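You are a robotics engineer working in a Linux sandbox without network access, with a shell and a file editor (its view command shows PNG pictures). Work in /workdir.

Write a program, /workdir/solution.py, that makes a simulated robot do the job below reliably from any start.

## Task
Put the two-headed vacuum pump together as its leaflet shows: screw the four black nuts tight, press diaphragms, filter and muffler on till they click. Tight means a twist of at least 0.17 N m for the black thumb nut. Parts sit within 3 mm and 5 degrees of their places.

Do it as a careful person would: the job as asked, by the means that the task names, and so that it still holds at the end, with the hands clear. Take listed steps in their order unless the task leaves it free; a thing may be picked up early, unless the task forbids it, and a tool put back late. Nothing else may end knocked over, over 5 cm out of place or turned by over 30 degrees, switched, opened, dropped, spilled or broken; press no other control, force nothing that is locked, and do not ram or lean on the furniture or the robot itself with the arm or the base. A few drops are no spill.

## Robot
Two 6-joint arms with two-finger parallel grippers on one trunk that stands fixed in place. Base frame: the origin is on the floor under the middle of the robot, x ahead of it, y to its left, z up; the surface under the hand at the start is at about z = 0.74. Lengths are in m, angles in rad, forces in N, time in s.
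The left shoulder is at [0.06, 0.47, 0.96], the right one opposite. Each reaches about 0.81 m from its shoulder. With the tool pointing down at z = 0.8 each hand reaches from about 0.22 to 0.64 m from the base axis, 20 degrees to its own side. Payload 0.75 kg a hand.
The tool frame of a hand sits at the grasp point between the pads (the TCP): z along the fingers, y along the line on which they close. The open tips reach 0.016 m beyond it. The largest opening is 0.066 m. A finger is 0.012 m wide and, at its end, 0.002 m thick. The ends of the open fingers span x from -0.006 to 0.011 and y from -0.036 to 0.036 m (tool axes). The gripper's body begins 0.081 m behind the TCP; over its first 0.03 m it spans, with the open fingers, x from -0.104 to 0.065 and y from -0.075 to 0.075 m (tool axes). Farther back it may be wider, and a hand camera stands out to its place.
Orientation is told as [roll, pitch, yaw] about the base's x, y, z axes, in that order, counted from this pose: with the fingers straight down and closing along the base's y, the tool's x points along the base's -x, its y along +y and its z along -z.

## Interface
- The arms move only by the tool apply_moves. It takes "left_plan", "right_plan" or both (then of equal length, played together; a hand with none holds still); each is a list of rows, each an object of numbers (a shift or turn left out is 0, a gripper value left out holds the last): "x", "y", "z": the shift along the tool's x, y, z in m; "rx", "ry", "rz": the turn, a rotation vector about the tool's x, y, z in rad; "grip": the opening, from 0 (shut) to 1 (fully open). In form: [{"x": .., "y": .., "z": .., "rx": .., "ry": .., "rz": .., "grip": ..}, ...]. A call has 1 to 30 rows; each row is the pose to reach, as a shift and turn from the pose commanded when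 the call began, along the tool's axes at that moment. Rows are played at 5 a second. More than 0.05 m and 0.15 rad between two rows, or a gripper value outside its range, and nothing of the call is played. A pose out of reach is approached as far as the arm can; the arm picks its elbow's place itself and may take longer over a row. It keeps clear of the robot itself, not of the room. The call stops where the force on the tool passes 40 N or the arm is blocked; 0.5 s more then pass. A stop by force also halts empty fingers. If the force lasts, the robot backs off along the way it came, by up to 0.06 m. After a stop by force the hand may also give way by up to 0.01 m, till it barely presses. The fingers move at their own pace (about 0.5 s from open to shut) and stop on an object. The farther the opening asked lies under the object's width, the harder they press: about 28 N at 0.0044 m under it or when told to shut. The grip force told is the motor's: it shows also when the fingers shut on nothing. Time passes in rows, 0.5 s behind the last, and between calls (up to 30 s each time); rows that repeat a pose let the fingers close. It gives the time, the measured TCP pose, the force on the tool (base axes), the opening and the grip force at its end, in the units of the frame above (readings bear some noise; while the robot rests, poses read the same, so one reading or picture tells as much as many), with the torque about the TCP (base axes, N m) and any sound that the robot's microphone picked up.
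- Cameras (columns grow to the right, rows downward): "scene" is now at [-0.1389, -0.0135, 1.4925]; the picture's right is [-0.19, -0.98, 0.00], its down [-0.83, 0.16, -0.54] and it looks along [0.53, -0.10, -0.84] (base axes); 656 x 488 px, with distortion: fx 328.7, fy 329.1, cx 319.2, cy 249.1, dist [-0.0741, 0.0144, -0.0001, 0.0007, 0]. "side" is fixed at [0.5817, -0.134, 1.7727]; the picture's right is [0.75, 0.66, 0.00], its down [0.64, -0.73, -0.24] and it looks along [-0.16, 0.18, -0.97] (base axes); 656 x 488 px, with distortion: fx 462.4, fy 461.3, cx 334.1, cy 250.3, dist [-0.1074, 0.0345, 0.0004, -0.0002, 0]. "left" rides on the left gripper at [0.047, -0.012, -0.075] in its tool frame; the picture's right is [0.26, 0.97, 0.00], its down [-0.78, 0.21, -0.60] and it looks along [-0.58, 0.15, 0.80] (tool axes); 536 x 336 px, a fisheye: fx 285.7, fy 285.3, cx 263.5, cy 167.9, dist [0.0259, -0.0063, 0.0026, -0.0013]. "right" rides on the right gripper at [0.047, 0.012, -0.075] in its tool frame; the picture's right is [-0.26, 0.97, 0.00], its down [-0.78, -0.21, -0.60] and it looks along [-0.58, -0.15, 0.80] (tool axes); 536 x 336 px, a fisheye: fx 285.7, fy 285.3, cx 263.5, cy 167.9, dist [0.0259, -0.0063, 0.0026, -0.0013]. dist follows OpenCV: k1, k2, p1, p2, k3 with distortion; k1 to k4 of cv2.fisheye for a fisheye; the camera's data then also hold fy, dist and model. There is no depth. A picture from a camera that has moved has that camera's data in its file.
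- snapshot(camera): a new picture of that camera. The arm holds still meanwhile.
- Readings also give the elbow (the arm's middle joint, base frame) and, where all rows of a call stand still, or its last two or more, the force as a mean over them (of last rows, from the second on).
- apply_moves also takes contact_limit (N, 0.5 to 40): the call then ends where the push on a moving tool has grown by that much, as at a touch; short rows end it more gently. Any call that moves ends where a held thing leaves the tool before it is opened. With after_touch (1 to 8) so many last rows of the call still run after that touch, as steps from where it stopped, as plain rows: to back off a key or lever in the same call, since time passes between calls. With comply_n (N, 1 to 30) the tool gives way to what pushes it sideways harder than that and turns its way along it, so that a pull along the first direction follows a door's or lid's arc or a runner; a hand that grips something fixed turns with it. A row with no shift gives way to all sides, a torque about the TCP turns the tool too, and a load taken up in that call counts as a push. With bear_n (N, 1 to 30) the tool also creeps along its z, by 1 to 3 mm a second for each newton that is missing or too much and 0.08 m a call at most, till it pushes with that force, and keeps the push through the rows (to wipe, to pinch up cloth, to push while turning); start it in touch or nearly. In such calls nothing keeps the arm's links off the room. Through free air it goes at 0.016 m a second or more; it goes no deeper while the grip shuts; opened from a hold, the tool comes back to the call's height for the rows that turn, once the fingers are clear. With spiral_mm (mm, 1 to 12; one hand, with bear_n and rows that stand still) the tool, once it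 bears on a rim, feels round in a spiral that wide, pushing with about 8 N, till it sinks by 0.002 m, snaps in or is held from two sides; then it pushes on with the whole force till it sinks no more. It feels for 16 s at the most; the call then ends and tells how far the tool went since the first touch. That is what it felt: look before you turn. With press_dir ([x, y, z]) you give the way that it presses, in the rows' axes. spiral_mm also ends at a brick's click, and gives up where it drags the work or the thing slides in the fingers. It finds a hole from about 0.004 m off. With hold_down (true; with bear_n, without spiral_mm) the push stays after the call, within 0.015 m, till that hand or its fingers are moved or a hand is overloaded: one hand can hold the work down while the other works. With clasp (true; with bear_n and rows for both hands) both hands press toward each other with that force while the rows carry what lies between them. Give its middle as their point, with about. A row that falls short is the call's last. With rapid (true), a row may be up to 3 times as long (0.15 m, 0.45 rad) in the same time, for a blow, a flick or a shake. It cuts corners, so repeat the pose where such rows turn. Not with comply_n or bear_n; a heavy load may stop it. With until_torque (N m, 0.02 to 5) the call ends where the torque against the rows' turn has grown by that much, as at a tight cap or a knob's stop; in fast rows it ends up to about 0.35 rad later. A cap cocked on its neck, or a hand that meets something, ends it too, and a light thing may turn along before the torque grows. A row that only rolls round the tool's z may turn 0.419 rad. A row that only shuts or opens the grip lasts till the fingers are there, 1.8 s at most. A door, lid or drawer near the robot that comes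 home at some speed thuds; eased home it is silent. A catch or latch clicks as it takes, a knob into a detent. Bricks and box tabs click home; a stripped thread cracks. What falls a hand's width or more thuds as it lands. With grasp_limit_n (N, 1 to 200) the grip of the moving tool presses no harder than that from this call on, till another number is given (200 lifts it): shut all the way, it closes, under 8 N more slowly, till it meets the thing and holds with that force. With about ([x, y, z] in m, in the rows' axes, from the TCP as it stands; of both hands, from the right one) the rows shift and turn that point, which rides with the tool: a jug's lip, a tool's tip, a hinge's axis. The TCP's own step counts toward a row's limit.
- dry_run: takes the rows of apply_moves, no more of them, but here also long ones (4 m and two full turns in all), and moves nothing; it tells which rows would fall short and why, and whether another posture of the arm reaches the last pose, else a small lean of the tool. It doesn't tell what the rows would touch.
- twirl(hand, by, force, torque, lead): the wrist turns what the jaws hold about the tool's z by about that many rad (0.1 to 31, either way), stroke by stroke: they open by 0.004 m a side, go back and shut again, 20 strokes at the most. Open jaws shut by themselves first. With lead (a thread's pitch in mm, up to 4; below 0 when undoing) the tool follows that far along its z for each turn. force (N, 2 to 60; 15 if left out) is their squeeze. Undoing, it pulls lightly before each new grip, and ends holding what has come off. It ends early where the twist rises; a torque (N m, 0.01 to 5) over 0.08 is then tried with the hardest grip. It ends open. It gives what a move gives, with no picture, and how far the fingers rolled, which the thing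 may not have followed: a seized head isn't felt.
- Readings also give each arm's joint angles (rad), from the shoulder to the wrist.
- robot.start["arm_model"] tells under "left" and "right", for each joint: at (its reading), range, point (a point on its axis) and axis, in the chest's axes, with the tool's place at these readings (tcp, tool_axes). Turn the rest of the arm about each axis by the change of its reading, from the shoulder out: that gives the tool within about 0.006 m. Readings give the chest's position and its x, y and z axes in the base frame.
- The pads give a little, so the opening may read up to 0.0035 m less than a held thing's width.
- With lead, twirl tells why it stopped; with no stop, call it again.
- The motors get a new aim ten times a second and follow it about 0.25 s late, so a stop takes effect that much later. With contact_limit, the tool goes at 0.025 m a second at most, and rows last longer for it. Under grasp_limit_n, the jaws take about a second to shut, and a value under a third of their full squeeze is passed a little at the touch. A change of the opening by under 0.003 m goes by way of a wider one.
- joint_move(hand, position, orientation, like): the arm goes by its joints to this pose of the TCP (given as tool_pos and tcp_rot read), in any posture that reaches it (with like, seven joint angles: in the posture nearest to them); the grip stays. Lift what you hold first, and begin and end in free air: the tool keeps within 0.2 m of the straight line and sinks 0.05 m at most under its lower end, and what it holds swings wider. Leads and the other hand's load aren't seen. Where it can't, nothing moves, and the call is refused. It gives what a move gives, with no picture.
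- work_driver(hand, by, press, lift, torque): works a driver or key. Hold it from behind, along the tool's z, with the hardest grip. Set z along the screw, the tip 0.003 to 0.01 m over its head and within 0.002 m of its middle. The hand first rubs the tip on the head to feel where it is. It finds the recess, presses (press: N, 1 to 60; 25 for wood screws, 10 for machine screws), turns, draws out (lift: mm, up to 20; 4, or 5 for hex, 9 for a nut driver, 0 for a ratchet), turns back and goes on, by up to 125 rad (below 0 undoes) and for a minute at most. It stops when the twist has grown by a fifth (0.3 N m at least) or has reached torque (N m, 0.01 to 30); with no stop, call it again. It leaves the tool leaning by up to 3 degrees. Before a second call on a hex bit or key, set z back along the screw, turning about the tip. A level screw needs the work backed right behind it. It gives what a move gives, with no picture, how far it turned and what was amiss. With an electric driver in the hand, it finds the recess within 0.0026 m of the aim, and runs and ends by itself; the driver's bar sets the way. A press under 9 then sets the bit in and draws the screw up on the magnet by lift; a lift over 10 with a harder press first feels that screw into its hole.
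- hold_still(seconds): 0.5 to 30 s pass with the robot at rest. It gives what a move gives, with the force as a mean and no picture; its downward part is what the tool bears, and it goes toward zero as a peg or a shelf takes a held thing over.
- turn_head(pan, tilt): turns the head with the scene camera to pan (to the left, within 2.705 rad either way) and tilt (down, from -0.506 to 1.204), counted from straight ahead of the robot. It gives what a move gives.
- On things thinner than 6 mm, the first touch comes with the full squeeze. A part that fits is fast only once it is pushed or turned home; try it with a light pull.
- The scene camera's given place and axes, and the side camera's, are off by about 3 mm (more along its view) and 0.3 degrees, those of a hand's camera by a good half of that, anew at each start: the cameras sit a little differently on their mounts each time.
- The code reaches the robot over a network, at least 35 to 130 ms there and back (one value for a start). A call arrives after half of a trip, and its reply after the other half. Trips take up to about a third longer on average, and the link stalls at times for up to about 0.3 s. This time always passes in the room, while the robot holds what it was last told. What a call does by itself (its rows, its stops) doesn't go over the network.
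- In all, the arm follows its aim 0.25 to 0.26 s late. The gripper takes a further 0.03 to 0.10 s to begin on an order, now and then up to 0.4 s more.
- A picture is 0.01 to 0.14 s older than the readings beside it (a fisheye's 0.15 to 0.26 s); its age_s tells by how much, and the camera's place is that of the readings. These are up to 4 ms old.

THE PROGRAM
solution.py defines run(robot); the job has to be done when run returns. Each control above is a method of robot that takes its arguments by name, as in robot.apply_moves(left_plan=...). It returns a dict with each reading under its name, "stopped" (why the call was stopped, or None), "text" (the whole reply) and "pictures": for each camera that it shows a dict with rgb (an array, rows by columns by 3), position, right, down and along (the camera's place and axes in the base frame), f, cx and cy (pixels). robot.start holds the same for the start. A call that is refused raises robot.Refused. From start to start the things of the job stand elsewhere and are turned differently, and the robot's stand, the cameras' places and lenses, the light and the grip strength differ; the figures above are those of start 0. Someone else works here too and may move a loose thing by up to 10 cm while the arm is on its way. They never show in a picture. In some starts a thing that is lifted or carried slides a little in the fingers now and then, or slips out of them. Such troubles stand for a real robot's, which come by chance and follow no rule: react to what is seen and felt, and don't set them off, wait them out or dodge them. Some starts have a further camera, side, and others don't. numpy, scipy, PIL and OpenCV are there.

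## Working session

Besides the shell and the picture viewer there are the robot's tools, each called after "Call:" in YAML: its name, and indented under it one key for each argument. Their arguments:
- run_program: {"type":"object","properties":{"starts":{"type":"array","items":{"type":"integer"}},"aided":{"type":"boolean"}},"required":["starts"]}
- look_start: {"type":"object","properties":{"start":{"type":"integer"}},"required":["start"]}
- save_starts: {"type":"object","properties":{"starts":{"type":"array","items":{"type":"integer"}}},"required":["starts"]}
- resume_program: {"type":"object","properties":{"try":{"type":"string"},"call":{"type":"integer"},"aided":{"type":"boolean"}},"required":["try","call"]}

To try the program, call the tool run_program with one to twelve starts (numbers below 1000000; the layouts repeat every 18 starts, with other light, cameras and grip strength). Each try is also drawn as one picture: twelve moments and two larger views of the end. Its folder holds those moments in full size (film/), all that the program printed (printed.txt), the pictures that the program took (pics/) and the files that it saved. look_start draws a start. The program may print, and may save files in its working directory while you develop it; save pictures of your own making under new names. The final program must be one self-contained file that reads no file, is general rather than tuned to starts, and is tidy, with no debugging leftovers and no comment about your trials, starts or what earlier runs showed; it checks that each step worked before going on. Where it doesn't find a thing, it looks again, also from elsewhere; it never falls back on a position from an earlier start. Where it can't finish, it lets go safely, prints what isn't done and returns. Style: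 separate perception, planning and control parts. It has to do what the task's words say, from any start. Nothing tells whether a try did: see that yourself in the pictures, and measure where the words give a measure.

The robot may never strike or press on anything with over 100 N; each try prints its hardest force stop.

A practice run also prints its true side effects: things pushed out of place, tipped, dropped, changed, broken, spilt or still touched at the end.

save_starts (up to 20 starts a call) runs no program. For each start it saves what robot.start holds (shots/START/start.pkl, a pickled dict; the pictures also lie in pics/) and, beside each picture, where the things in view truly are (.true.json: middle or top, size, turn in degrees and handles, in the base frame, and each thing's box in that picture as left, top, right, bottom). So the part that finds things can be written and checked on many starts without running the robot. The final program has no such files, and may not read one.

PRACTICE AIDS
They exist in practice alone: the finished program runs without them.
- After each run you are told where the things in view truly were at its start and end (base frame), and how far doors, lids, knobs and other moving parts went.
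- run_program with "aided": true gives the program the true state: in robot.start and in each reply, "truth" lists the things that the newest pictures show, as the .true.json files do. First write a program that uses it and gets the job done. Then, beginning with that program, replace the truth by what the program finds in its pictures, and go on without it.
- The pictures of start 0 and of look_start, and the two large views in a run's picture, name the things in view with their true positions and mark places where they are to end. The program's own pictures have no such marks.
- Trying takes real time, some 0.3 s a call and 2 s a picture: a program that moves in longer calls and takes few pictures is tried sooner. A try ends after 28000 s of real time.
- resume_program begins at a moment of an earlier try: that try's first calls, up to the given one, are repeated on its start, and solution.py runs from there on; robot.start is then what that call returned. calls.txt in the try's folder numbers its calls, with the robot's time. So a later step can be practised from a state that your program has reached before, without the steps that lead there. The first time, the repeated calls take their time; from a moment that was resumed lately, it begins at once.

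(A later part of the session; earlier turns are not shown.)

View /workdir/dev/out/all0.png

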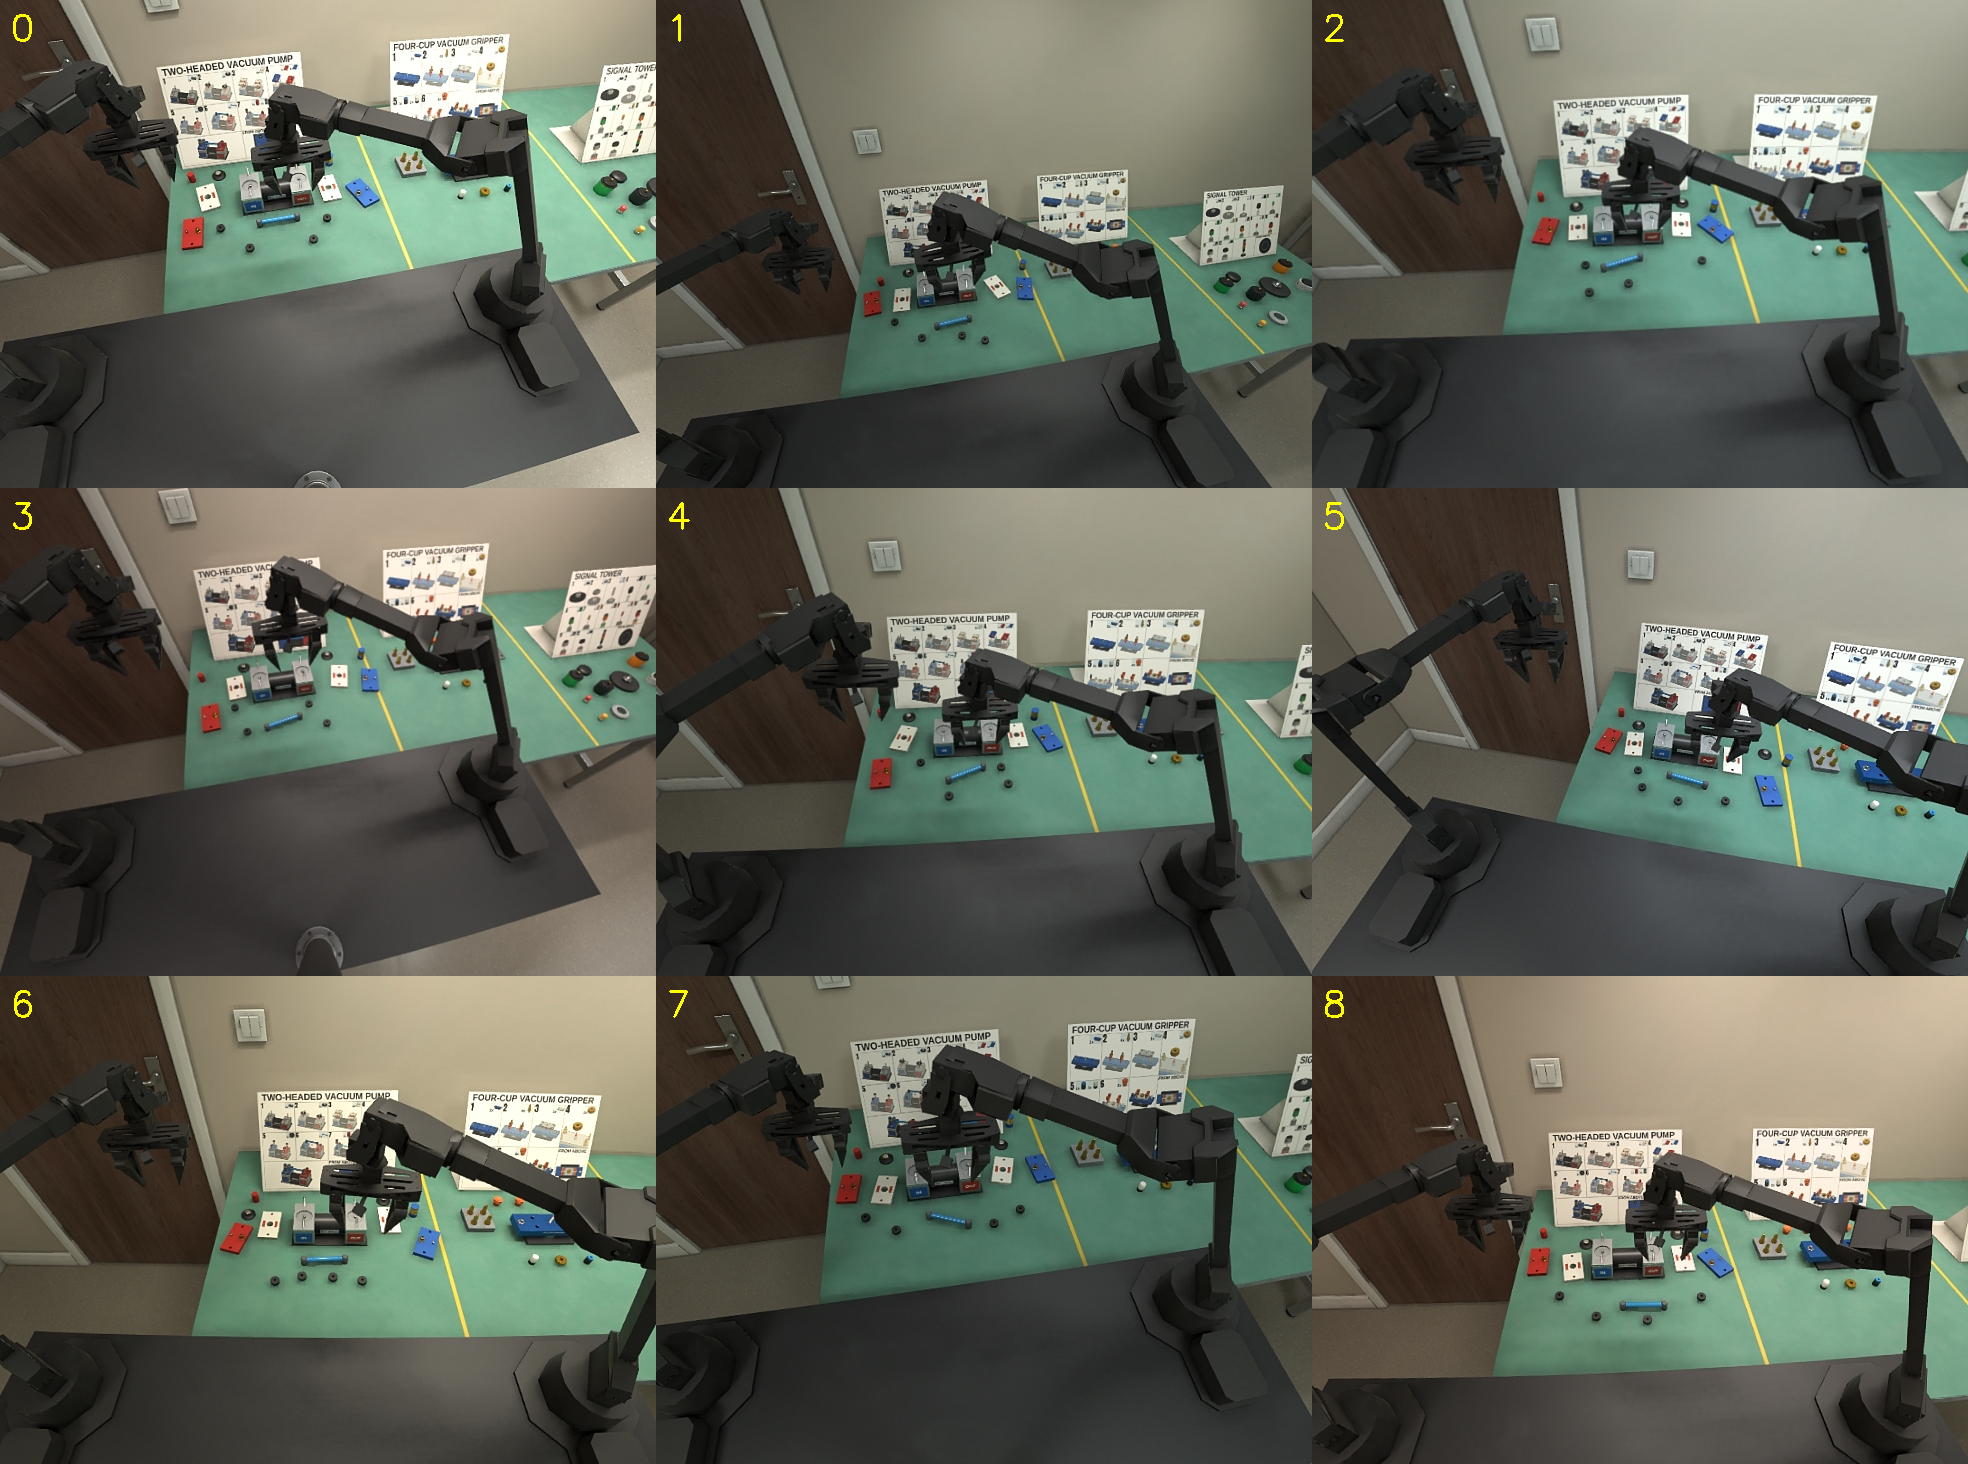

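View /workdir/dev/out/all1.png

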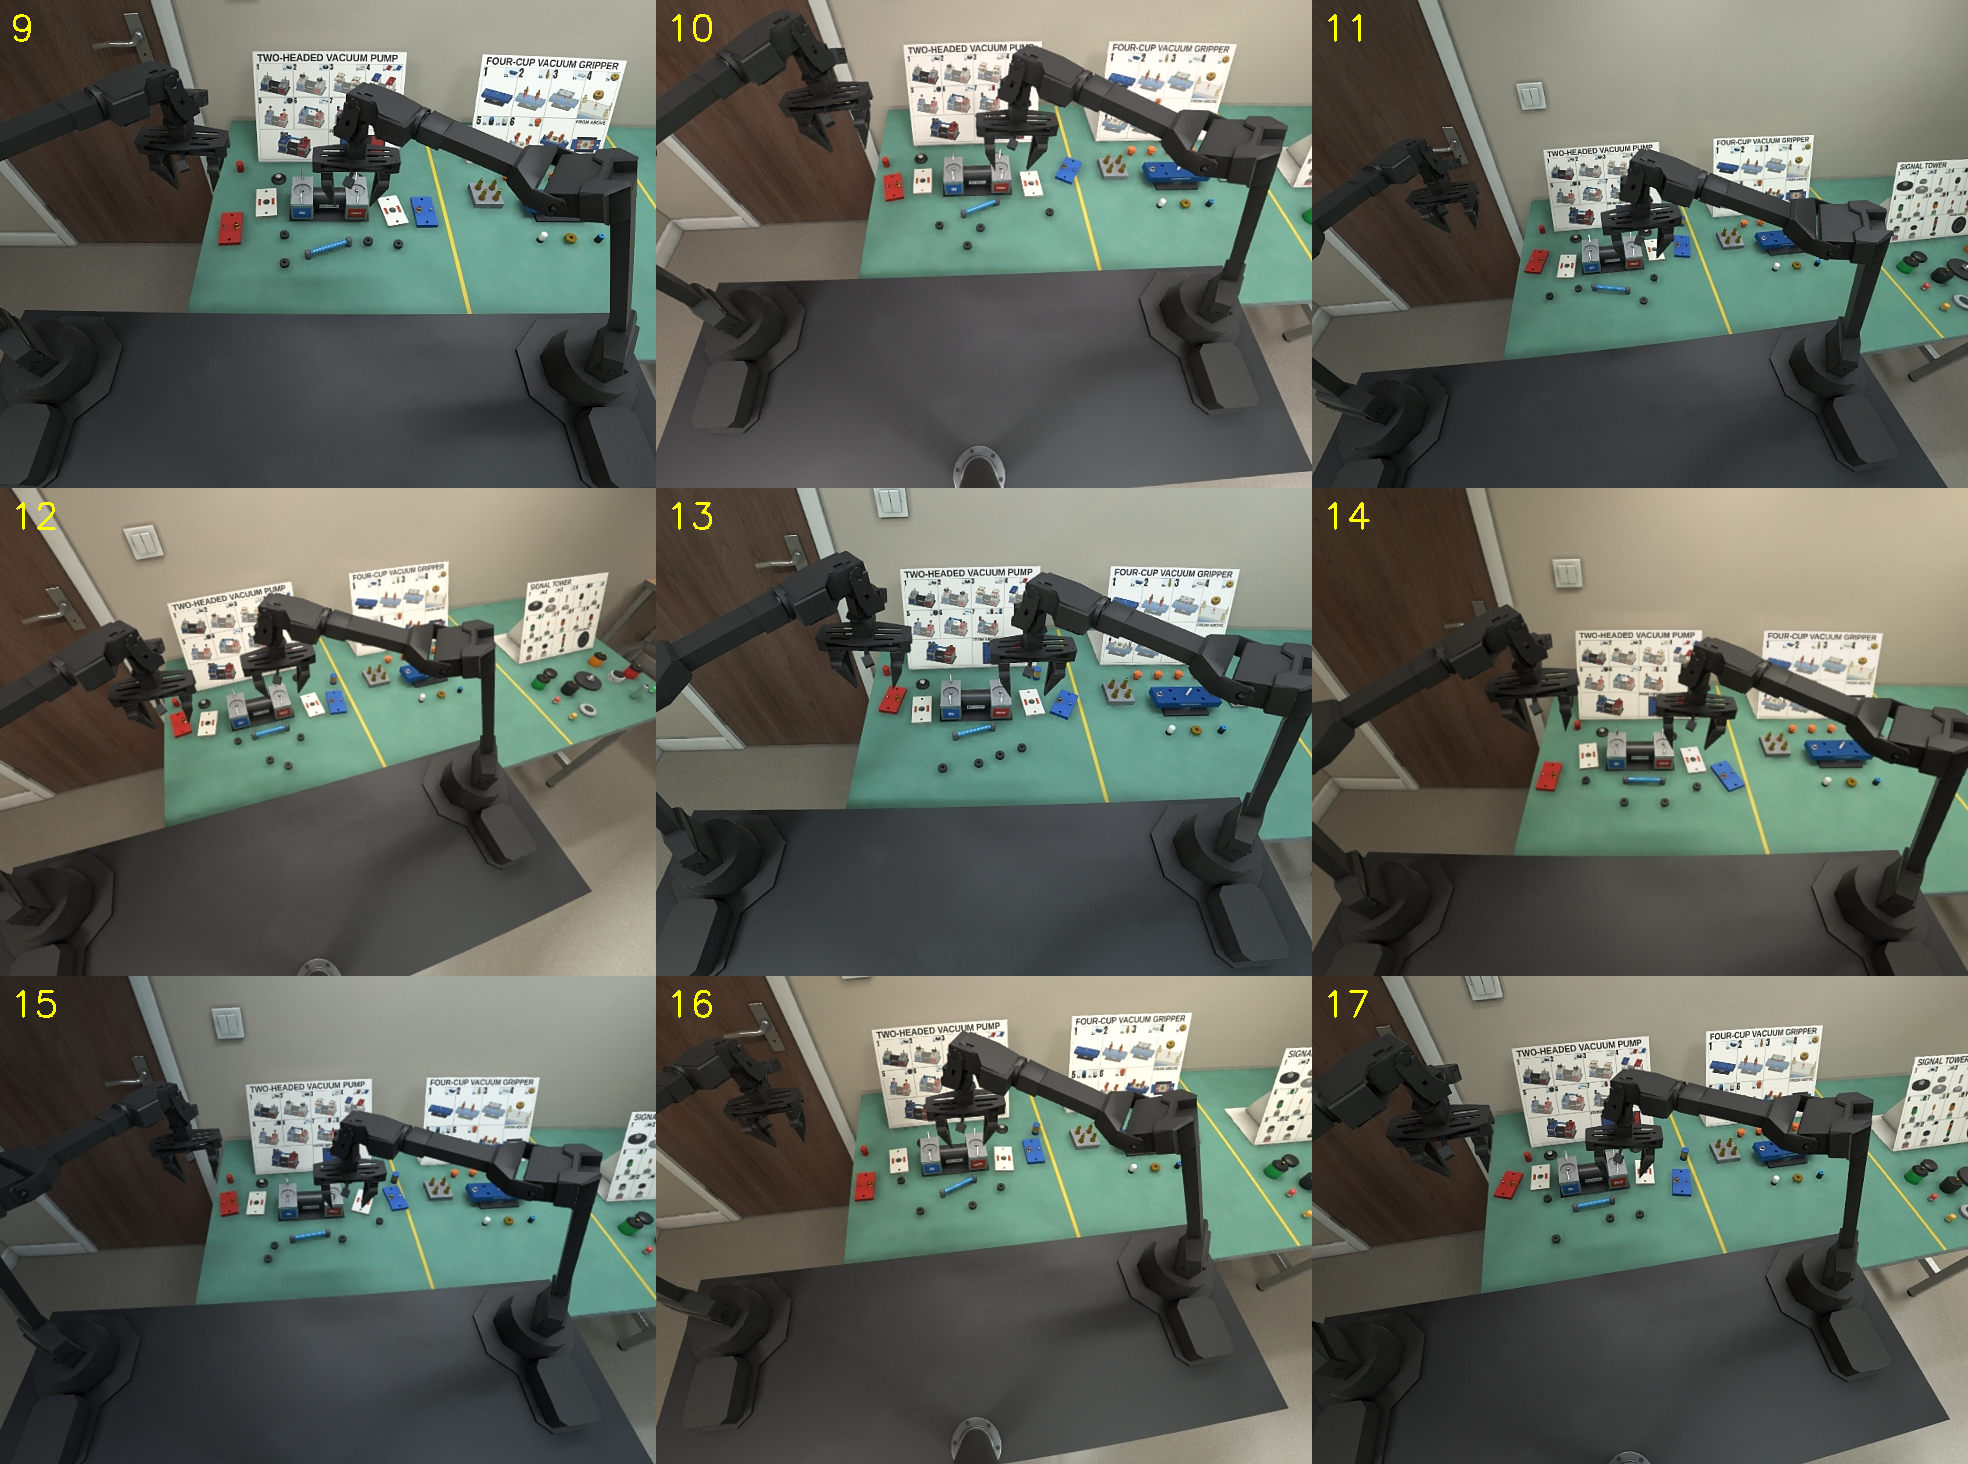

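```bash
cd /workdir; cat > solution.py <<'EOF'
import numpy as np, os, sys, pickle, time
from scipy.spatial.transform import Rotation as Ro
R0=np.diag([-1.,1,-1])
def rot(rpy): return Ro.from_euler('xyz',rpy).as_matrix()@R0
class Arm:
    def __init__(s,robot,h):
        s.r=robot;s.h=h;s.rd=robot.start
        s.p=np.array(s.rd[h+'_tool_pos']);s.R=rot(s.rd[h+'_tcp_rot'])
    def go(s,p,R,grip=None,**kw):
        d=s.R.T@(np.array(p)-s.p); w=Ro.from_matrix(s.R.T@R).as_rotvec()
        n=int(max(1,np.ceil(np.linalg.norm(d)/0.03),np.ceil(np.linalg.norm(w)/0.12)))
        rows=[]
        for i in range(1,n+1):
            a=i/n; r=dict(zip(['x','y','z','rx','ry','rz'],map(float,np.r_[d*a,w*a])))
            if grip is not None: r['grip']=grip
            rows.append(r)
        s.rd=s.r.apply_moves(**{s.h+'_plan':rows},**kw)
        s.p=np.array(p,float);s.R=R
        print(s.h,'cmd',np.round(p,4),'got',s.rd[s.h+'_tool_pos'],s.rd[s.h+'_tcp_rot'],s.rd[s.h+'_force'],s.rd['stopped'],s.rd['time_s'],list(s.rd['pictures']))
        return s.rd
def run(robot):
    print(os.getcwd(),sys.version,os.listdir('.'),os.path.exists('/workdir/dev'),os.cpu_count())
    print([a for a in dir(robot) if not a.startswith('_')])
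    L=Arm(robot,'left');Rr=Arm(robot,'right')
    r=Rr.go([0.35,-0.3,1.0],rot([0,0,0]))
    print(r['text']); print([k for k in r])
    for y in (0.11,0.02,-0.07):
      for z in (1.0,0.93):
        L.go([0.62,y,z],rot([0,-0.5,-0.25]))
        r=robot.snapshot(camera='left')
    print(r['text']); print([k for k in r])
    L.go([0.35,0.3,1.0],rot([0,0,0]))
    robot.snapshot(camera='scene');robot.snapshot(camera='side')
    for y in (0.05,-0.025,-0.1):
        Rr.go([0.52,y,0.90],rot([0,0,0]))
        robot.snapshot(camera='right')
EOF
```

```text
(no output)
```

Call:
run_program:
  starts: [0]
  aided: true

```text
start 0: the program ran to its end; ended at 21 s after 22 calls; force stops 0; side effects: none; picture: runs/002_start0/film.png
truly, at the start (base frame, m): valve plate middle [0.576, 0.18, 0.745], turned -80.0 degrees; blue pump head middle [0.501, -0.281, 0.752], turned -69.0 degrees; valve plate middle [0.539, -0.185, 0.745], turned -87.0 degrees; red pump head middle [0.451, 0.224, 0.752], turned -92.0 degrees; link pipe middle [0.443, -0.018, 0.753], turned -90.0 degrees; pump diaphragm middle [0.668, 0.145, 0.747], turned -90.0 degrees; black thumb nut middle [0.367, 0.07, 0.747], turned -114.0 degrees; black thumb nut middle [0.449, 0.145, 0.747], turned -57.0 degrees; pump diaphragm middle [0.662, -0.094, 0.747], turned -116.0 degrees; black thumb nut middle [0.361, -0.104, 0.747], turned -77.0 degrees; black thumb nut middle [0.425, -0.155, 0.747], turned -90.0 degrees; inlet filter middle [0.649, -0.21, 0.76], turned -104.0 degrees; exhaust muffler middle [0.664, 0.228, 0.755], turned -58.0 degrees; pump drive middle [0.54, -0.025, 0.79], turned -90.0 degrees
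truly, at the end (base frame, m): valve plate middle [0.576, 0.18, 0.745], turned -80.0 degrees; blue pump head middle [0.501, -0.281, 0.752], turned -69.0 degrees; valve plate middle [0.539, -0.185, 0.745], turned -87.0 degrees; red pump head middle [0.451, 0.224, 0.752], turned -92.0 degrees; link pipe middle [0.443, -0.018, 0.753], turned -90.0 degrees; pump diaphragm middle [0.668, 0.145, 0.747], turned -90.0 degrees; black thumb nut middle [0.367, 0.07, 0.747], turned -114.0 degrees; black thumb nut middle [0.449, 0.145, 0.747], turned -57.0 degrees; pump diaphragm middle [0.662, -0.094, 0.747], turned -116.0 degrees; black thumb nut middle [0.361, -0.104, 0.747], turned -77.0 degrees; black thumb nut middle [0.425, -0.155, 0.747], turned -90.0 degrees; inlet filter middle [0.649, -0.21, 0.76], turned -104.0 degrees; exhaust muffler middle [0.664, 0.228, 0.755], turned -58.0 degrees; pump drive middle [0.54, -0.024, 0.79], turned -90.0 degrees; cup stem middle [0.56, -0.445, 0.769], turned 90.0 degrees; cup stem middle [0.6, -0.445, 0.769], turned 90.0 degrees
got [0.3505, -0.298, 0.9957] [-0.002, 0.016, -0.003] [11.3, 7.4, 3.1] None 2.2 []
time_s: 2.2
left_tool_pos: [0.3634, 0.2075, 1.0481]
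left_tcp_rot: [0.009, 0.007, 0.0]
left_force: [1.5, -0.9, 0.2]
left_wrist_torque: [0.0, 0.09, 0.0]
left_grip_width: 0.0661
left_grip_force: 0.0
left_joint angles: [0.714, 0.15, 0.0, 1.422, -0.002, 1.583, 0.712]
left_elbow: [0.1359, 0.4009, 1.2472]
right_tool_pos: [0.3505, -0.298, 0.9957]
right_tcp_rot: [-0.002, 0.016, -0.003]
right_force: [11.3, 7.4, 3.1]
right_wrist_torque: [-0.2, 0.22, -0.02]
right_grip_width: 0.066
right_grip_force: 0.0
right_joint angles: [0.531, -0.038, 0.0, 1.834, 0.007, 1.361, 0.531]
right_elbow: [0.1026, -0.4447, 1.2621]
right joints allow a turn about the tool's z of: [2.443, -3.491]
chest position: [0.0001, -0.0001, 0.96]
chest axes: [[1.0, 0.0, 0.0], [0.0, 1.0, 0.0], [0.0, 0.0, 1.0]]
head pan, tilt: [-0.195, 1.004]
['stopped', 'text', 'time_s', 'left_tool_pos', 'left_tcp_rot', 'left_force', 'left_wrist_torque', 'left_grip_width', 'left_grip_force', 'left_joint angles', 'left_elbow', 'right_tool_pos', 'right_tcp_rot', 'right_force', 'right_wrist_torque', 'right_grip_width', 'right_grip_force', 'right_joint angles', 'right_elbow', "right joints allow a turn about the tool's z of", 'chest position', 'chest axes', 'head pan, tilt', 'truth', 'pictures']
left cmd [0.62 0.11 1.  ] got [0.6011, 0.1145, 1.0044] [-0.005, -0.468, -0.235] [-6.0, 3.1, 0.6] None 5.0 []
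left cmd [0.62 0.11 0.93] got [0.5978, 0.1181, 0.9078] [0.016, -0.424, -0.244] [25.6, -18.5, 0.3] None 6.3 []
left cmd [0.62 0.02 1.  ] got [0.6025, 0.0869, 0.9632] [-0.014, -0.482, -0.227] [-3.0, 3.1, 1.3] None 7.5 []
left cmd [0.62 0.02 0.93] got [0.5964, 0.0897, 0.8709] [0.007, -0.438, -0.237] [15.5, -12.2, 0.6] None 8.8 []
left cmd [ 0.62 -0.07  1.  ] got [0.6018, 0.0638, 0.9136] [-0.017, -0.487, -0.225] [0.2, 0.0, 2.8] None 10.1 []
left cmd [ 0.62 -0.07  0.93] got [0.5955, 0.0671, 0.8291] [0.001, -0.452, -0.237] [1.2, 0.3, 0.6] None 11.4 []
taken
['stopped', 'text', 'taken', 'truth', 'pictures']
left cmd [0.35 0.3  1.  ] got [0.3256, 0.4283, 0.9099] [-0.005, 0.033, 0.007] [11.5, -2.6, -3.1] None 15.3 []
right cmd [0.52 0.05 0.9 ] got [0.4678, -0.0575, 0.9336] [0.004, 0.005, -0.002] [-7.3, -8.3, 0.1] None 18.2 []
right cmd [ 0.52  -0.025  0.9  ] got [0.468, -0.1292, 0.9162] [-0.012, 0.024, -0.005] [19.7, 16.6, 0.5] None 19.6 []
right cmd [ 0.52 -0.1   0.9 ] got [0.4674, -0.2047, 0.9173] [-0.009, 0.026, -0.003] [17.8, 11.0, -0.2] None 20.9 []
```

```bash
cd /workdir; ls runs/002_start0 runs/002_start0/*/; head -c 1500 runs/002_start0/printed.txt; cat runs/002_start0/calls.txt | cut -c1-200 | head -30
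```

```text
runs/002_start0:
calls.txt
film
film.png
pics
printed.txt
solution.py

runs/002_start0/film/:
00_0s.png
01_5s.png
02_5s.png
03_10s.png
04_10s.png
05_15s.png
06_15s.png
07_15s.png
08_15s.png
09_21s.png
10_21s.png
11_21s.png

runs/002_start0/pics/:
000_left.json
000_left.png
000_right.json
000_right.png
000_scene.json
000_scene.png
000_side.json
000_side.png
003_left.json
003_left.png
006_left.json
006_left.png
008_left.json
008_left.png
010_left.json
010_left.png
013_left.json
013_left.png
015_left.json
015_left.png
018_scene.json
018_scene.png
019_side.json
019_side.png
021_right.json
021_right.png
023_right.json
023_right.png
026_right.json
026_right.png
/workdir/runs/002_start0 3.13.15 (main, Aug  5 2026, 12:25:43) [GCC 15.3.0] ['.link', 'solution.py', 'printed.txt', 'pics'] True 2
['Refused', 'start']
right cmd [ 0.35 -0.3   1.  ] got [0.3505, -0.298, 0.9957] [-0.002, 0.016, -0.003] [11.3, 7.4, 3.1] None 2.2 []
time_s: 2.2
left_tool_pos: [0.3634, 0.2075, 1.0481]
left_tcp_rot: [0.009, 0.007, 0.0]
left_force: [1.5, -0.9, 0.2]
left_wrist_torque: [0.0, 0.09, 0.0]
left_grip_width: 0.0661
left_grip_force: 0.0
left_joint angles: [0.714, 0.15, 0.0, 1.422, -0.002, 1.583, 0.712]
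left_elbow: [0.1359, 0.4009, 1.2472]
right_tool_pos: [0.3505, -0.298, 0.9957]
right_tcp_rot: [-0.002, 0.016, -0.003]
right_force: [11.3, 7.4, 3.1]
right_wrist_torque: [-0.2, 0.22, -0.02]
right_grip_width: 0.066
right_grip_force: 0.0
right_joint angles: [0.531, -0.038, 0.0, 1.834, 0.007, 1.361, 0.531]
right_elbow: [0.1026, -0.4447, 1.2621]
right joints allow a turn about the tool's z of: [2.443, -3.491]
chest position: [0.0001, -0.0001, 0.96]
chest axes: [[1.0, 0.0, 0.0], [0.0, 1.0, 0.0], [0.0, 0.0, 1.0]]
head pan, tilt: [-0.195, 1.004]
['stopped', 'text', 'time_s', 'left_tool_pos', 'left_tcp_rot', 'left_force', 'left_wrist_torque', 'left_grip_width', 'left_grip_force', 'left_joint angles', 'left_elbow', 'right_tool_pos', 'right_tcp_rot', 'right_force', 'right_wrist_torque', 'right_grip_width', 'right_grip_force', 'right_joint angles', 'right_elbow', "right joints allow a turn about the tool's z of", 'chest position', 'chest axes', 'head pan, tilt', 'truth', '1 2.2 s apply_moves
2 5.0 s apply_moves
3 5.0 s snapshot
4 6.3 s apply_moves
5 6.4 s snapshot
6 7.5 s apply_moves
7 7.6 s snapshot
8 8.8 s apply_moves
9 8.9 s snapshot
10 10.1 s apply_moves
11 10.2 s snapshot
12 11.4 s apply_moves
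13 11.5 s snapshot
14 15.3 s apply_moves
15 15.4 s snapshot
16 15.5 s snapshot
17 18.2 s apply_moves
18 18.3 s snapshot
19 19.6 s apply_moves
20 19.7 s snapshot
21 20.9 s apply_moves
22 21.0 s snapshot
```

View /workdir/runs/002_start0/film.png

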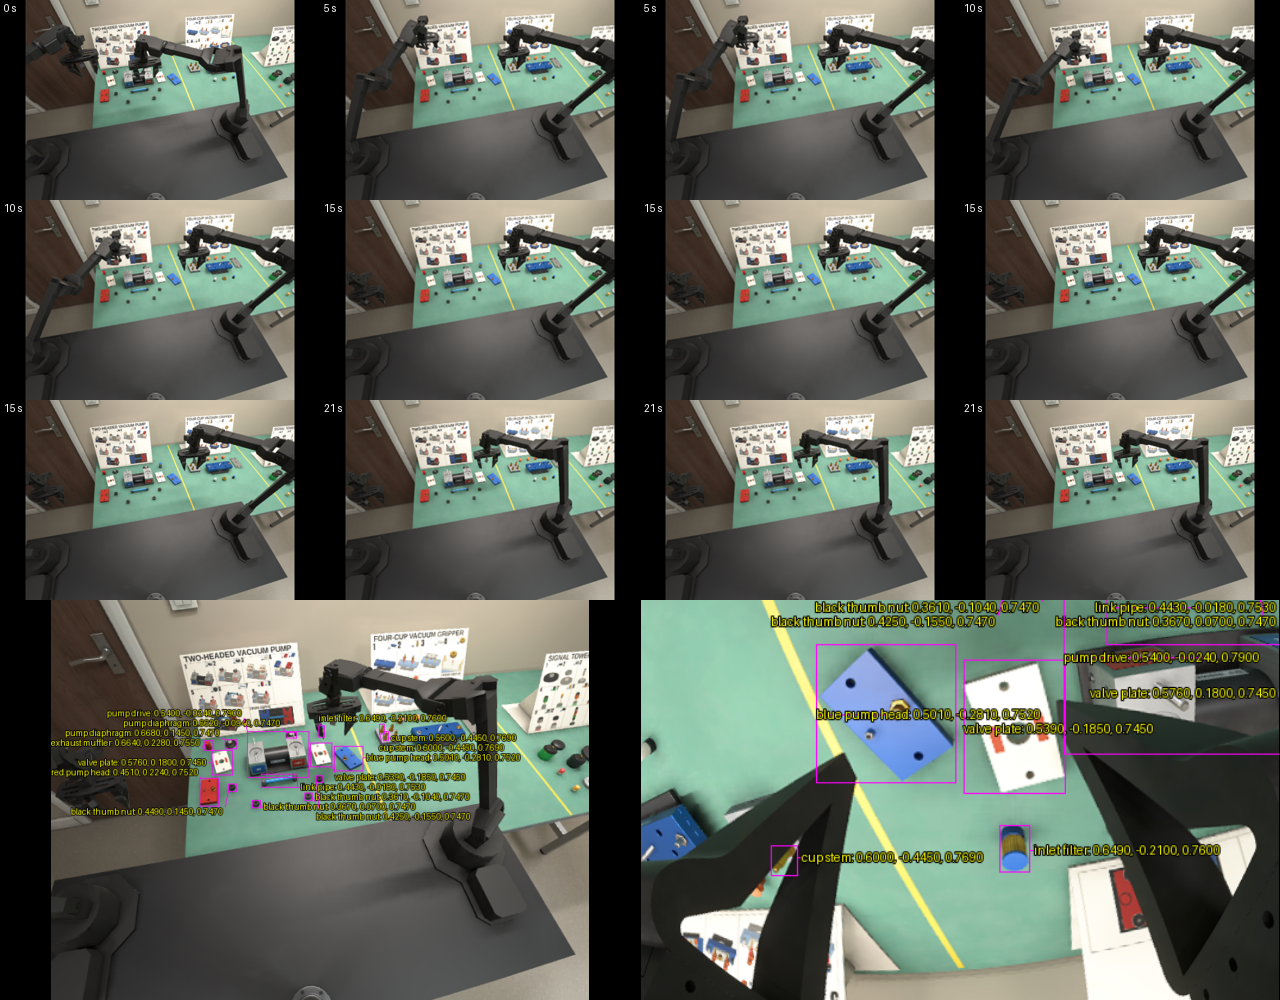

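```bash
cd /workdir; python3 -c "
import cv2,numpy as np
ims=[cv2.resize(cv2.imread(f'runs/002_start0/pics/{n}_left.png')[::-1,::-1],None,fx=1.8,fy=1.8,interpolation=cv2.INTER_CUBIC) for n in ['003','006','008','010','013','015']]
cv2.imwrite('dev/out/a.png',np.vstack([np.hstack(ims[i:i+2]) for i in (0,2,4)]))
"
```

```text
(no output)
```

View /workdir/dev/out/a.png

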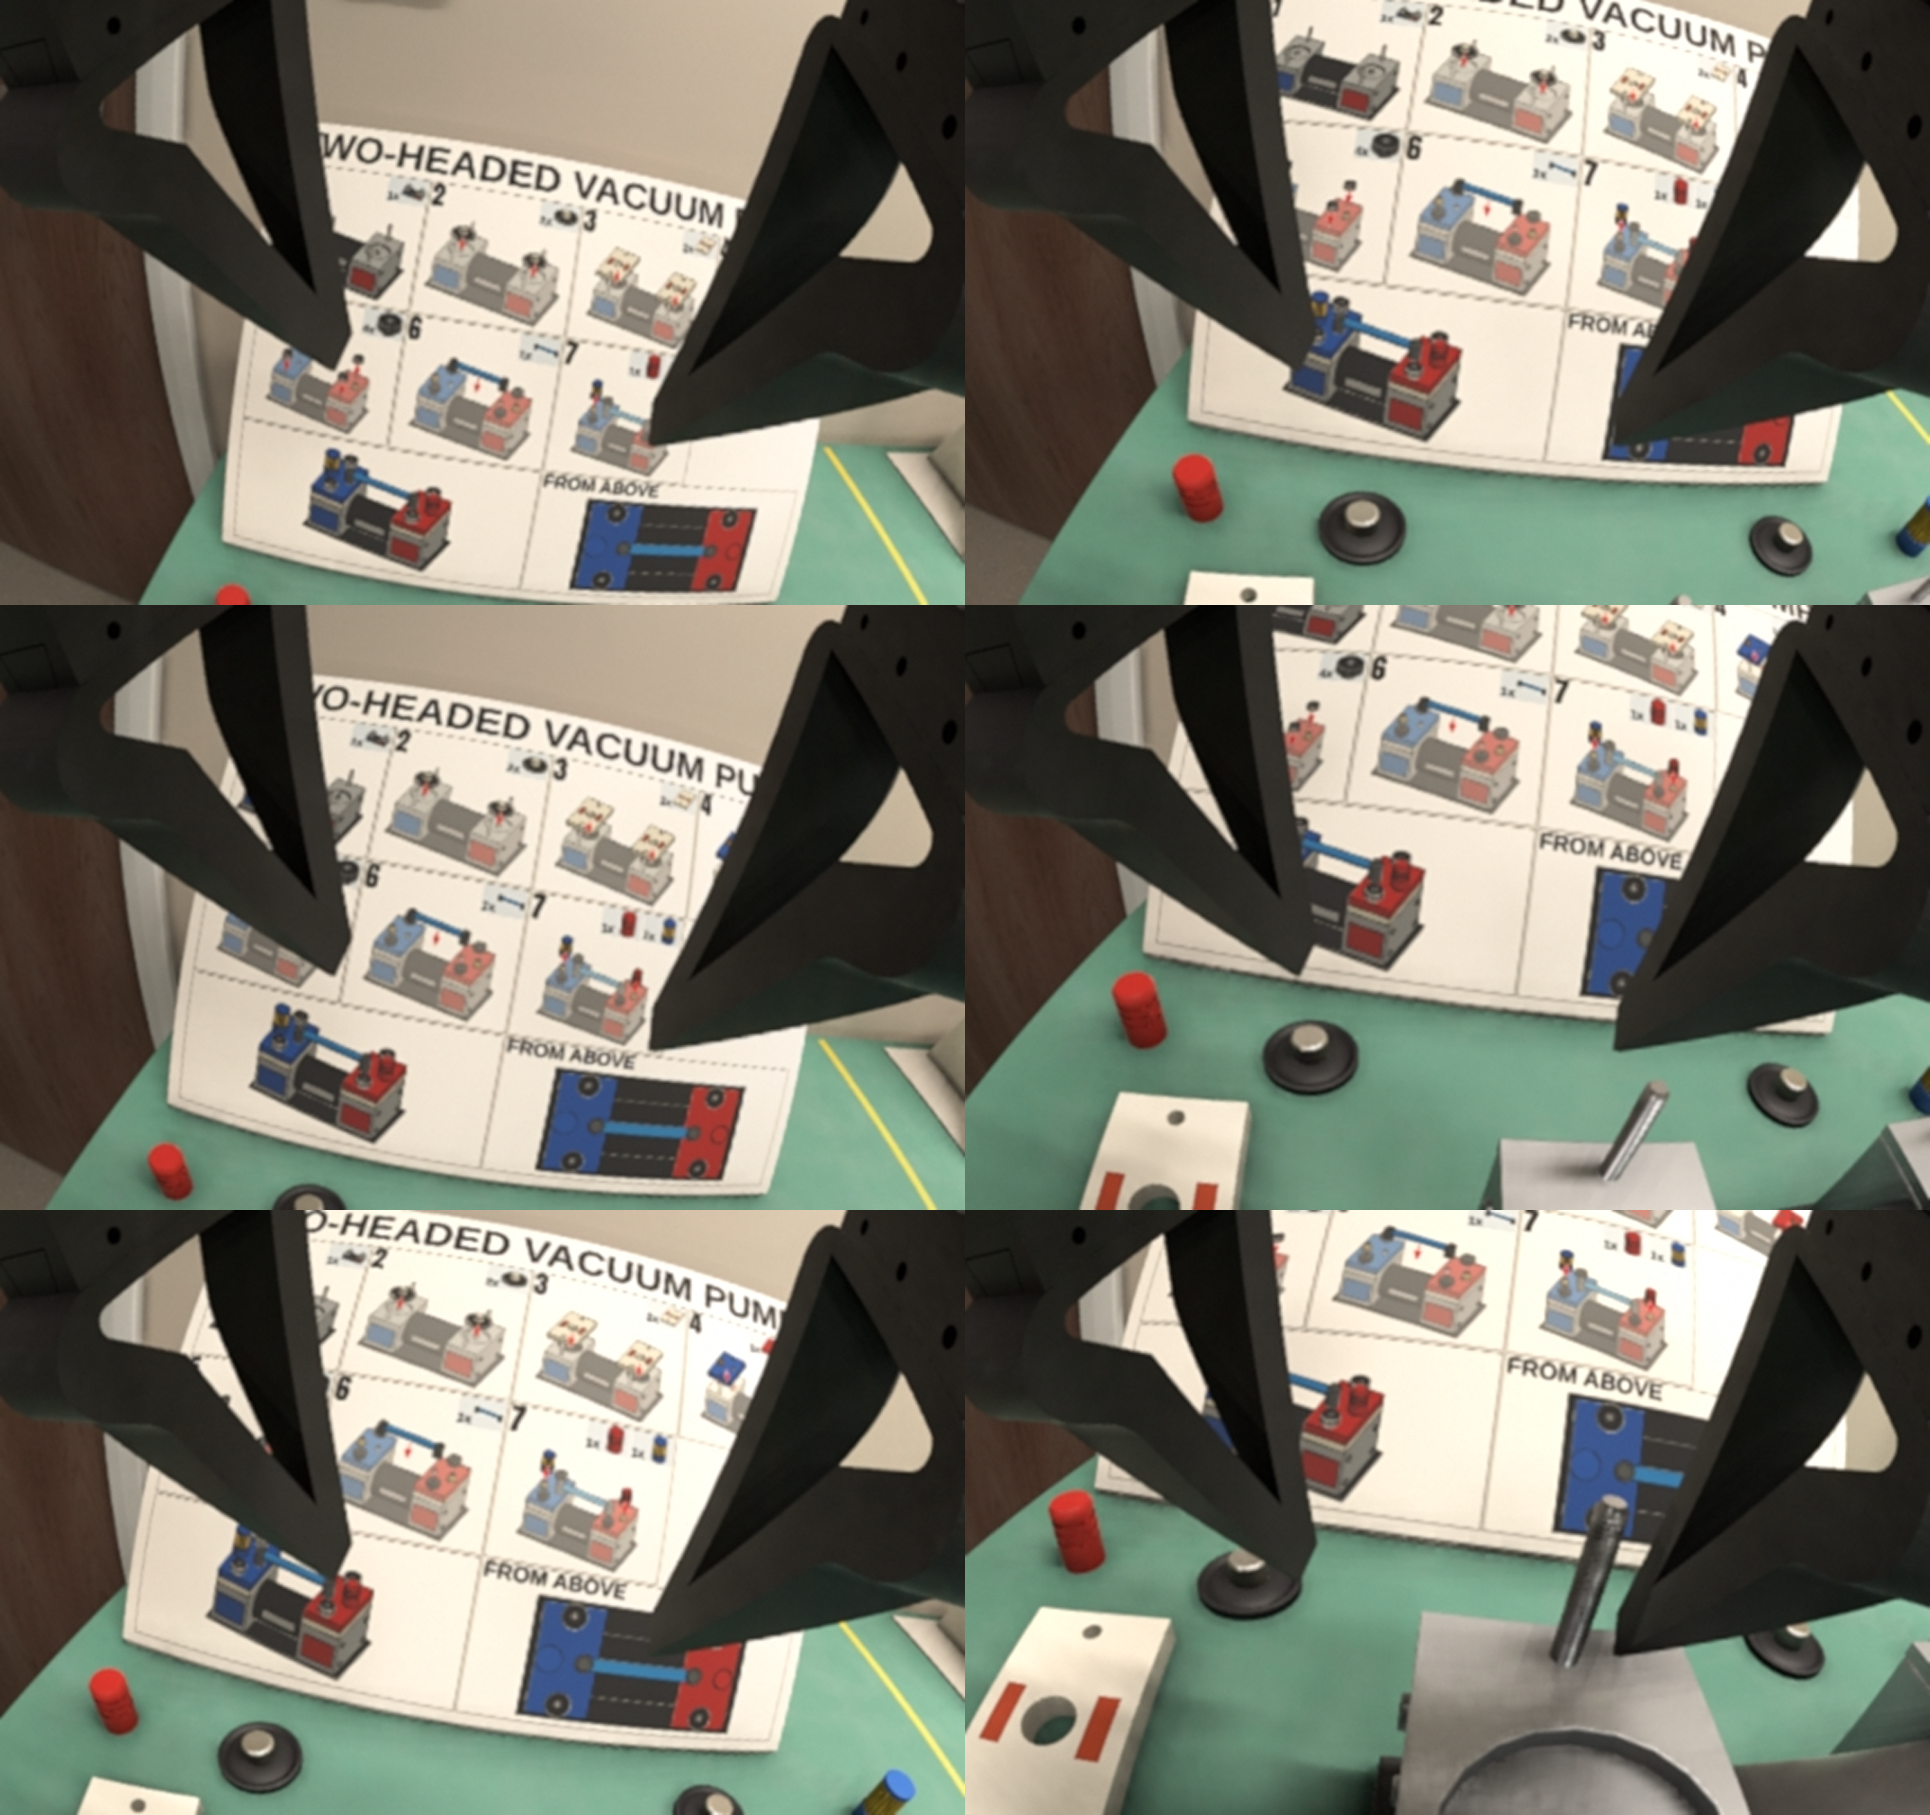

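```bash
cd /workdir; cat > dev/lib.py <<'EOF'
import numpy as np, pickle, cv2
from scipy.spatial.transform import Rotation as Ro
np.set_printoptions(precision=4,suppress=True,linewidth=170)
R0=np.diag([-1.,1,-1])
def rot(rpy): return Ro.from_euler('xyz',rpy).as_matrix()@R0
def rv(w): return Ro.from_rotvec(w).as_matrix()
def lg(R): return Ro.from_matrix(R).as_rotvec()
def Rz(a): return rv([0,0,a])
IDX=[0,1,3,4,5,6]
class Kin:
    def __init__(s,start,h):
        m=start['arm_model'][h]
        s.at=np.array(m['at'])[IDX]; s.rng=np.array(m['range'])[IDX]
        s.pt=np.array(m['point'])[IDX]+start['chest position']; s.ax=np.array(m['axis'])[IDX]
        s.ax/=np.linalg.norm(s.ax,axis=1)[:,None]
        s.tcp=np.array(m['tcp'])+start['chest position']; U,_,V=np.linalg.svd(np.array(m['tool_axes']).T); s.R=U@V
        s.sh=s.pt[1]
    def fk(s,q,jac=False):
        R=np.eye(3);t=np.zeros(3);A=[];P=[]
        for i in range(6):
            A.append(R@s.ax[i]);P.append(R@s.pt[i]+t)
            Ri=rv(s.ax[i]*(q[i]-s.at[i])); t=t+R@(s.pt[i]-Ri@s.pt[i]); R=R@Ri
        p=R@s.tcp+t; R=R@s.R
        if not jac: return p,R
        A=np.array(A);P=np.array(P)
        return p,R,np.vstack([np.cross(A,p-P).T,A.T])
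    def ik(s,p,R,q):
        q=np.array(q,float)
        for _ in range(60):
            p1,R1,J=s.fk(q,True); e=np.r_[p-p1,lg(R@R1.T)]
            if np.abs(e).max()<1e-6: break
            dq=np.linalg.solve(J.T@J+1e-6*np.eye(6),J.T@e); q+=dq*min(1,0.3/np.abs(dq).max())
            q[2]=max(q[2],0.21)
        return q
    def reach(s,p,R): return np.linalg.norm(np.array(p)-0.2*R[:,2]-s.sh)
def pose(h,p,tilt=0.,roll=0.,az=None):
    """tool leaning away from own shoulder by tilt; roll about tool z; roll 0 = camera on the shoulder side"""
    sh=np.array([0.06,0.47 if h=='left' else -0.47])
    if az is None: az=np.arctan2(p[1]-sh[1],p[0]-sh[0])
    return Rz(az)@rot([0,-tilt,0])@Rz(roll)
class Arm:
    def __init__(s,robot,h,log=None):
        s.r=robot;s.h=h;s.log=log if log is not None else []
        try: s.k=Kin(robot.start,h)
        except KeyError: s.k=Kin(pickle.load(open('/workdir/shots/0/start.pkl','rb')),h)
        s.upd(robot.start if h+'_tool_pos' in robot.start else robot.hold_still(seconds=0.5)); s.p=s.mp.copy(); s.R=s.mR.copy(); s.verbose=True
    def upd(s,rd):
        s.rd=rd; s.mp=np.array(rd[s.h+'_tool_pos']); s.mR=rot(rd[s.h+'_tcp_rot']); s.q=np.array(rd[s.h+'_joint angles'])[IDX]
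        s.f=np.array(rd[s.h+'_force']); s.w=rd[s.h+'_grip_width']
    def go(s,p,R=None,grip=None,step=0.03,hold=0,**kw):
        p=np.array(p,float); R=s.R if R is None else R
        assert s.k.reach(p,R)<0.602,('reach',p,s.k.reach(p,R))
        d=s.R.T@(p-s.p); w=lg(s.R.T@R)
        n=int(max(1,np.ceil(np.linalg.norm(d)/step),np.ceil(np.linalg.norm(w)/0.12)))
        rows=[]
        for i in list(range(1,n+1))+[n]*hold:
            a=i/n; r=dict(zip(['x','y','z','rx','ry','rz'],map(float,np.r_[d*a,w*a])))
            if grip is not None: r['grip']=grip
            rows.append(r)
        rd=s.r.apply_moves(**{s.h+'_plan':rows},**kw); s.upd(rd)
        s.p=p;s.R=R
        s.log.append(dict(h=s.h,p=p,R=R,rd={k:v for k,v in rd.items() if k not in('pictures',)}))
        if s.verbose: print(s.h,'cmd',p,'err mm',((s.mp-p)*1e3).round(1),'deg',np.degrees(lg(s.mR@R.T)).round(1),'F',s.f,'w',s.w,rd['stopped'],rd['time_s'],extra(rd))
        return rd
    def snap(s,cam=None):
        r=s.r.snapshot(camera=cam or s.h); pic=r['pictures'][cam or s.h]
        s.log.append(dict(h=s.h,pic=pic,mp=s.mp,mR=s.mR,q=s.q,w=s.w,truth=r.get('truth')))
        return pic
def extra(rd):
    skip=('time_s','left_','right_','chest','head','left joints','right joints')
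    return [l for l in rd['text'].split('\n') if not l.startswith(skip)]
EOF
cat > solution.py <<'EOF'
import sys; sys.path.insert(0,'/workdir/dev')
from lib import *
def run(robot):
    log=[]
    L=Arm(robot,'left',log);Rr=Arm(robot,'right',log)
    Rr.go([0.30,-0.33,1.0],rot([0,0,0]))
    L.go([0.30,0.33,1.0],rot([0,0,0]))
    L.snap('scene');L.snap('side')
    print(robot.dry_run(left_plan=[dict(x=-0.3,y=-0.3,z=0.1)])['text'])
    for A,views in ((L,[([0.46,0.245,0.84],0,0),([0.50,0.225,0.81],0,0),([0.58,0.19,0.82],0.1,0),([0.66,0.19,0.83],0.45,0),([0.675,0.16,0.80],0.55,0),([0.54,0.06,0.88],0.35,0),([0.56,0.04,0.88],0.5,0.7),([0.46,0.145,0.80],0,0),([0.42,0.06,0.82],0,0.8),([0.45,0.0,0.82],0.25,0.8),([0.3,0.33,1.0],0,0.5)]),
                    (Rr,[([0.50,-0.28,0.85],0,0),([0.535,-0.27,0.81],0,0),([0.55,-0.185,0.82],0,0),([0.655,-0.2,0.84],0.35,0),([0.55,-0.10,0.89],0.25,0),([0.56,-0.09,0.88],0.35,-0.7),([0.52,-0.05,0.89],0.25,-0.7),([0.45,-0.06,0.82],0.1,-0.7),([0.43,-0.15,0.80],0,0)])):
        for p,t,r in views:
            R=pose(A.h,p,t,r)
            if A.k.reach(p,R)>0.6: print('skip',p,A.k.reach(p,R)); continue
            if np.linalg.norm(A.p[:2]-p[:2])>0.06 and A.p[2]<0.87:
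                A.go(A.p+[-0.01,0,0.88-A.p[2]]); A.go([p[0]-0.01,p[1],max(p[2],0.88)],R)
            elif A.p[2]>0.87 and p[2]<0.87: A.go([p[0]-0.01,p[1],0.88],R)
            A.go(p,R,hold=2); A.snap()
    pickle.dump(log,open('log.pkl','wb'))
EOF
python3 - <<'EOF'
import sys; sys.path.insert(0,'/workdir/dev')
from lib import *
st=pickle.load(open('/workdir/shots/0/start.pkl','rb'))
k=Kin(st,'left'); print(k.fk([0.714, 0.15, 1.421, -0.002, 1.583, 0.712]))
k=Kin(st,'right'); print(k.fk([0.531, -0.038, 1.834, 0.007, 1.361, 0.531]))
EOF
```

```text
(array([0.3637, 0.2075, 1.048 ]), array([[-1.    ,  0.0013, -0.0074],
       [ 0.0012,  1.    ,  0.0097],
       [ 0.0074,  0.0097, -0.9999]]))
(array([ 0.3505, -0.2981,  0.9954]), array([[-0.9999,  0.0023, -0.0159],
       [ 0.0024,  1.    , -0.0019],
       [ 0.0159, -0.002 , -0.9999]]))
```

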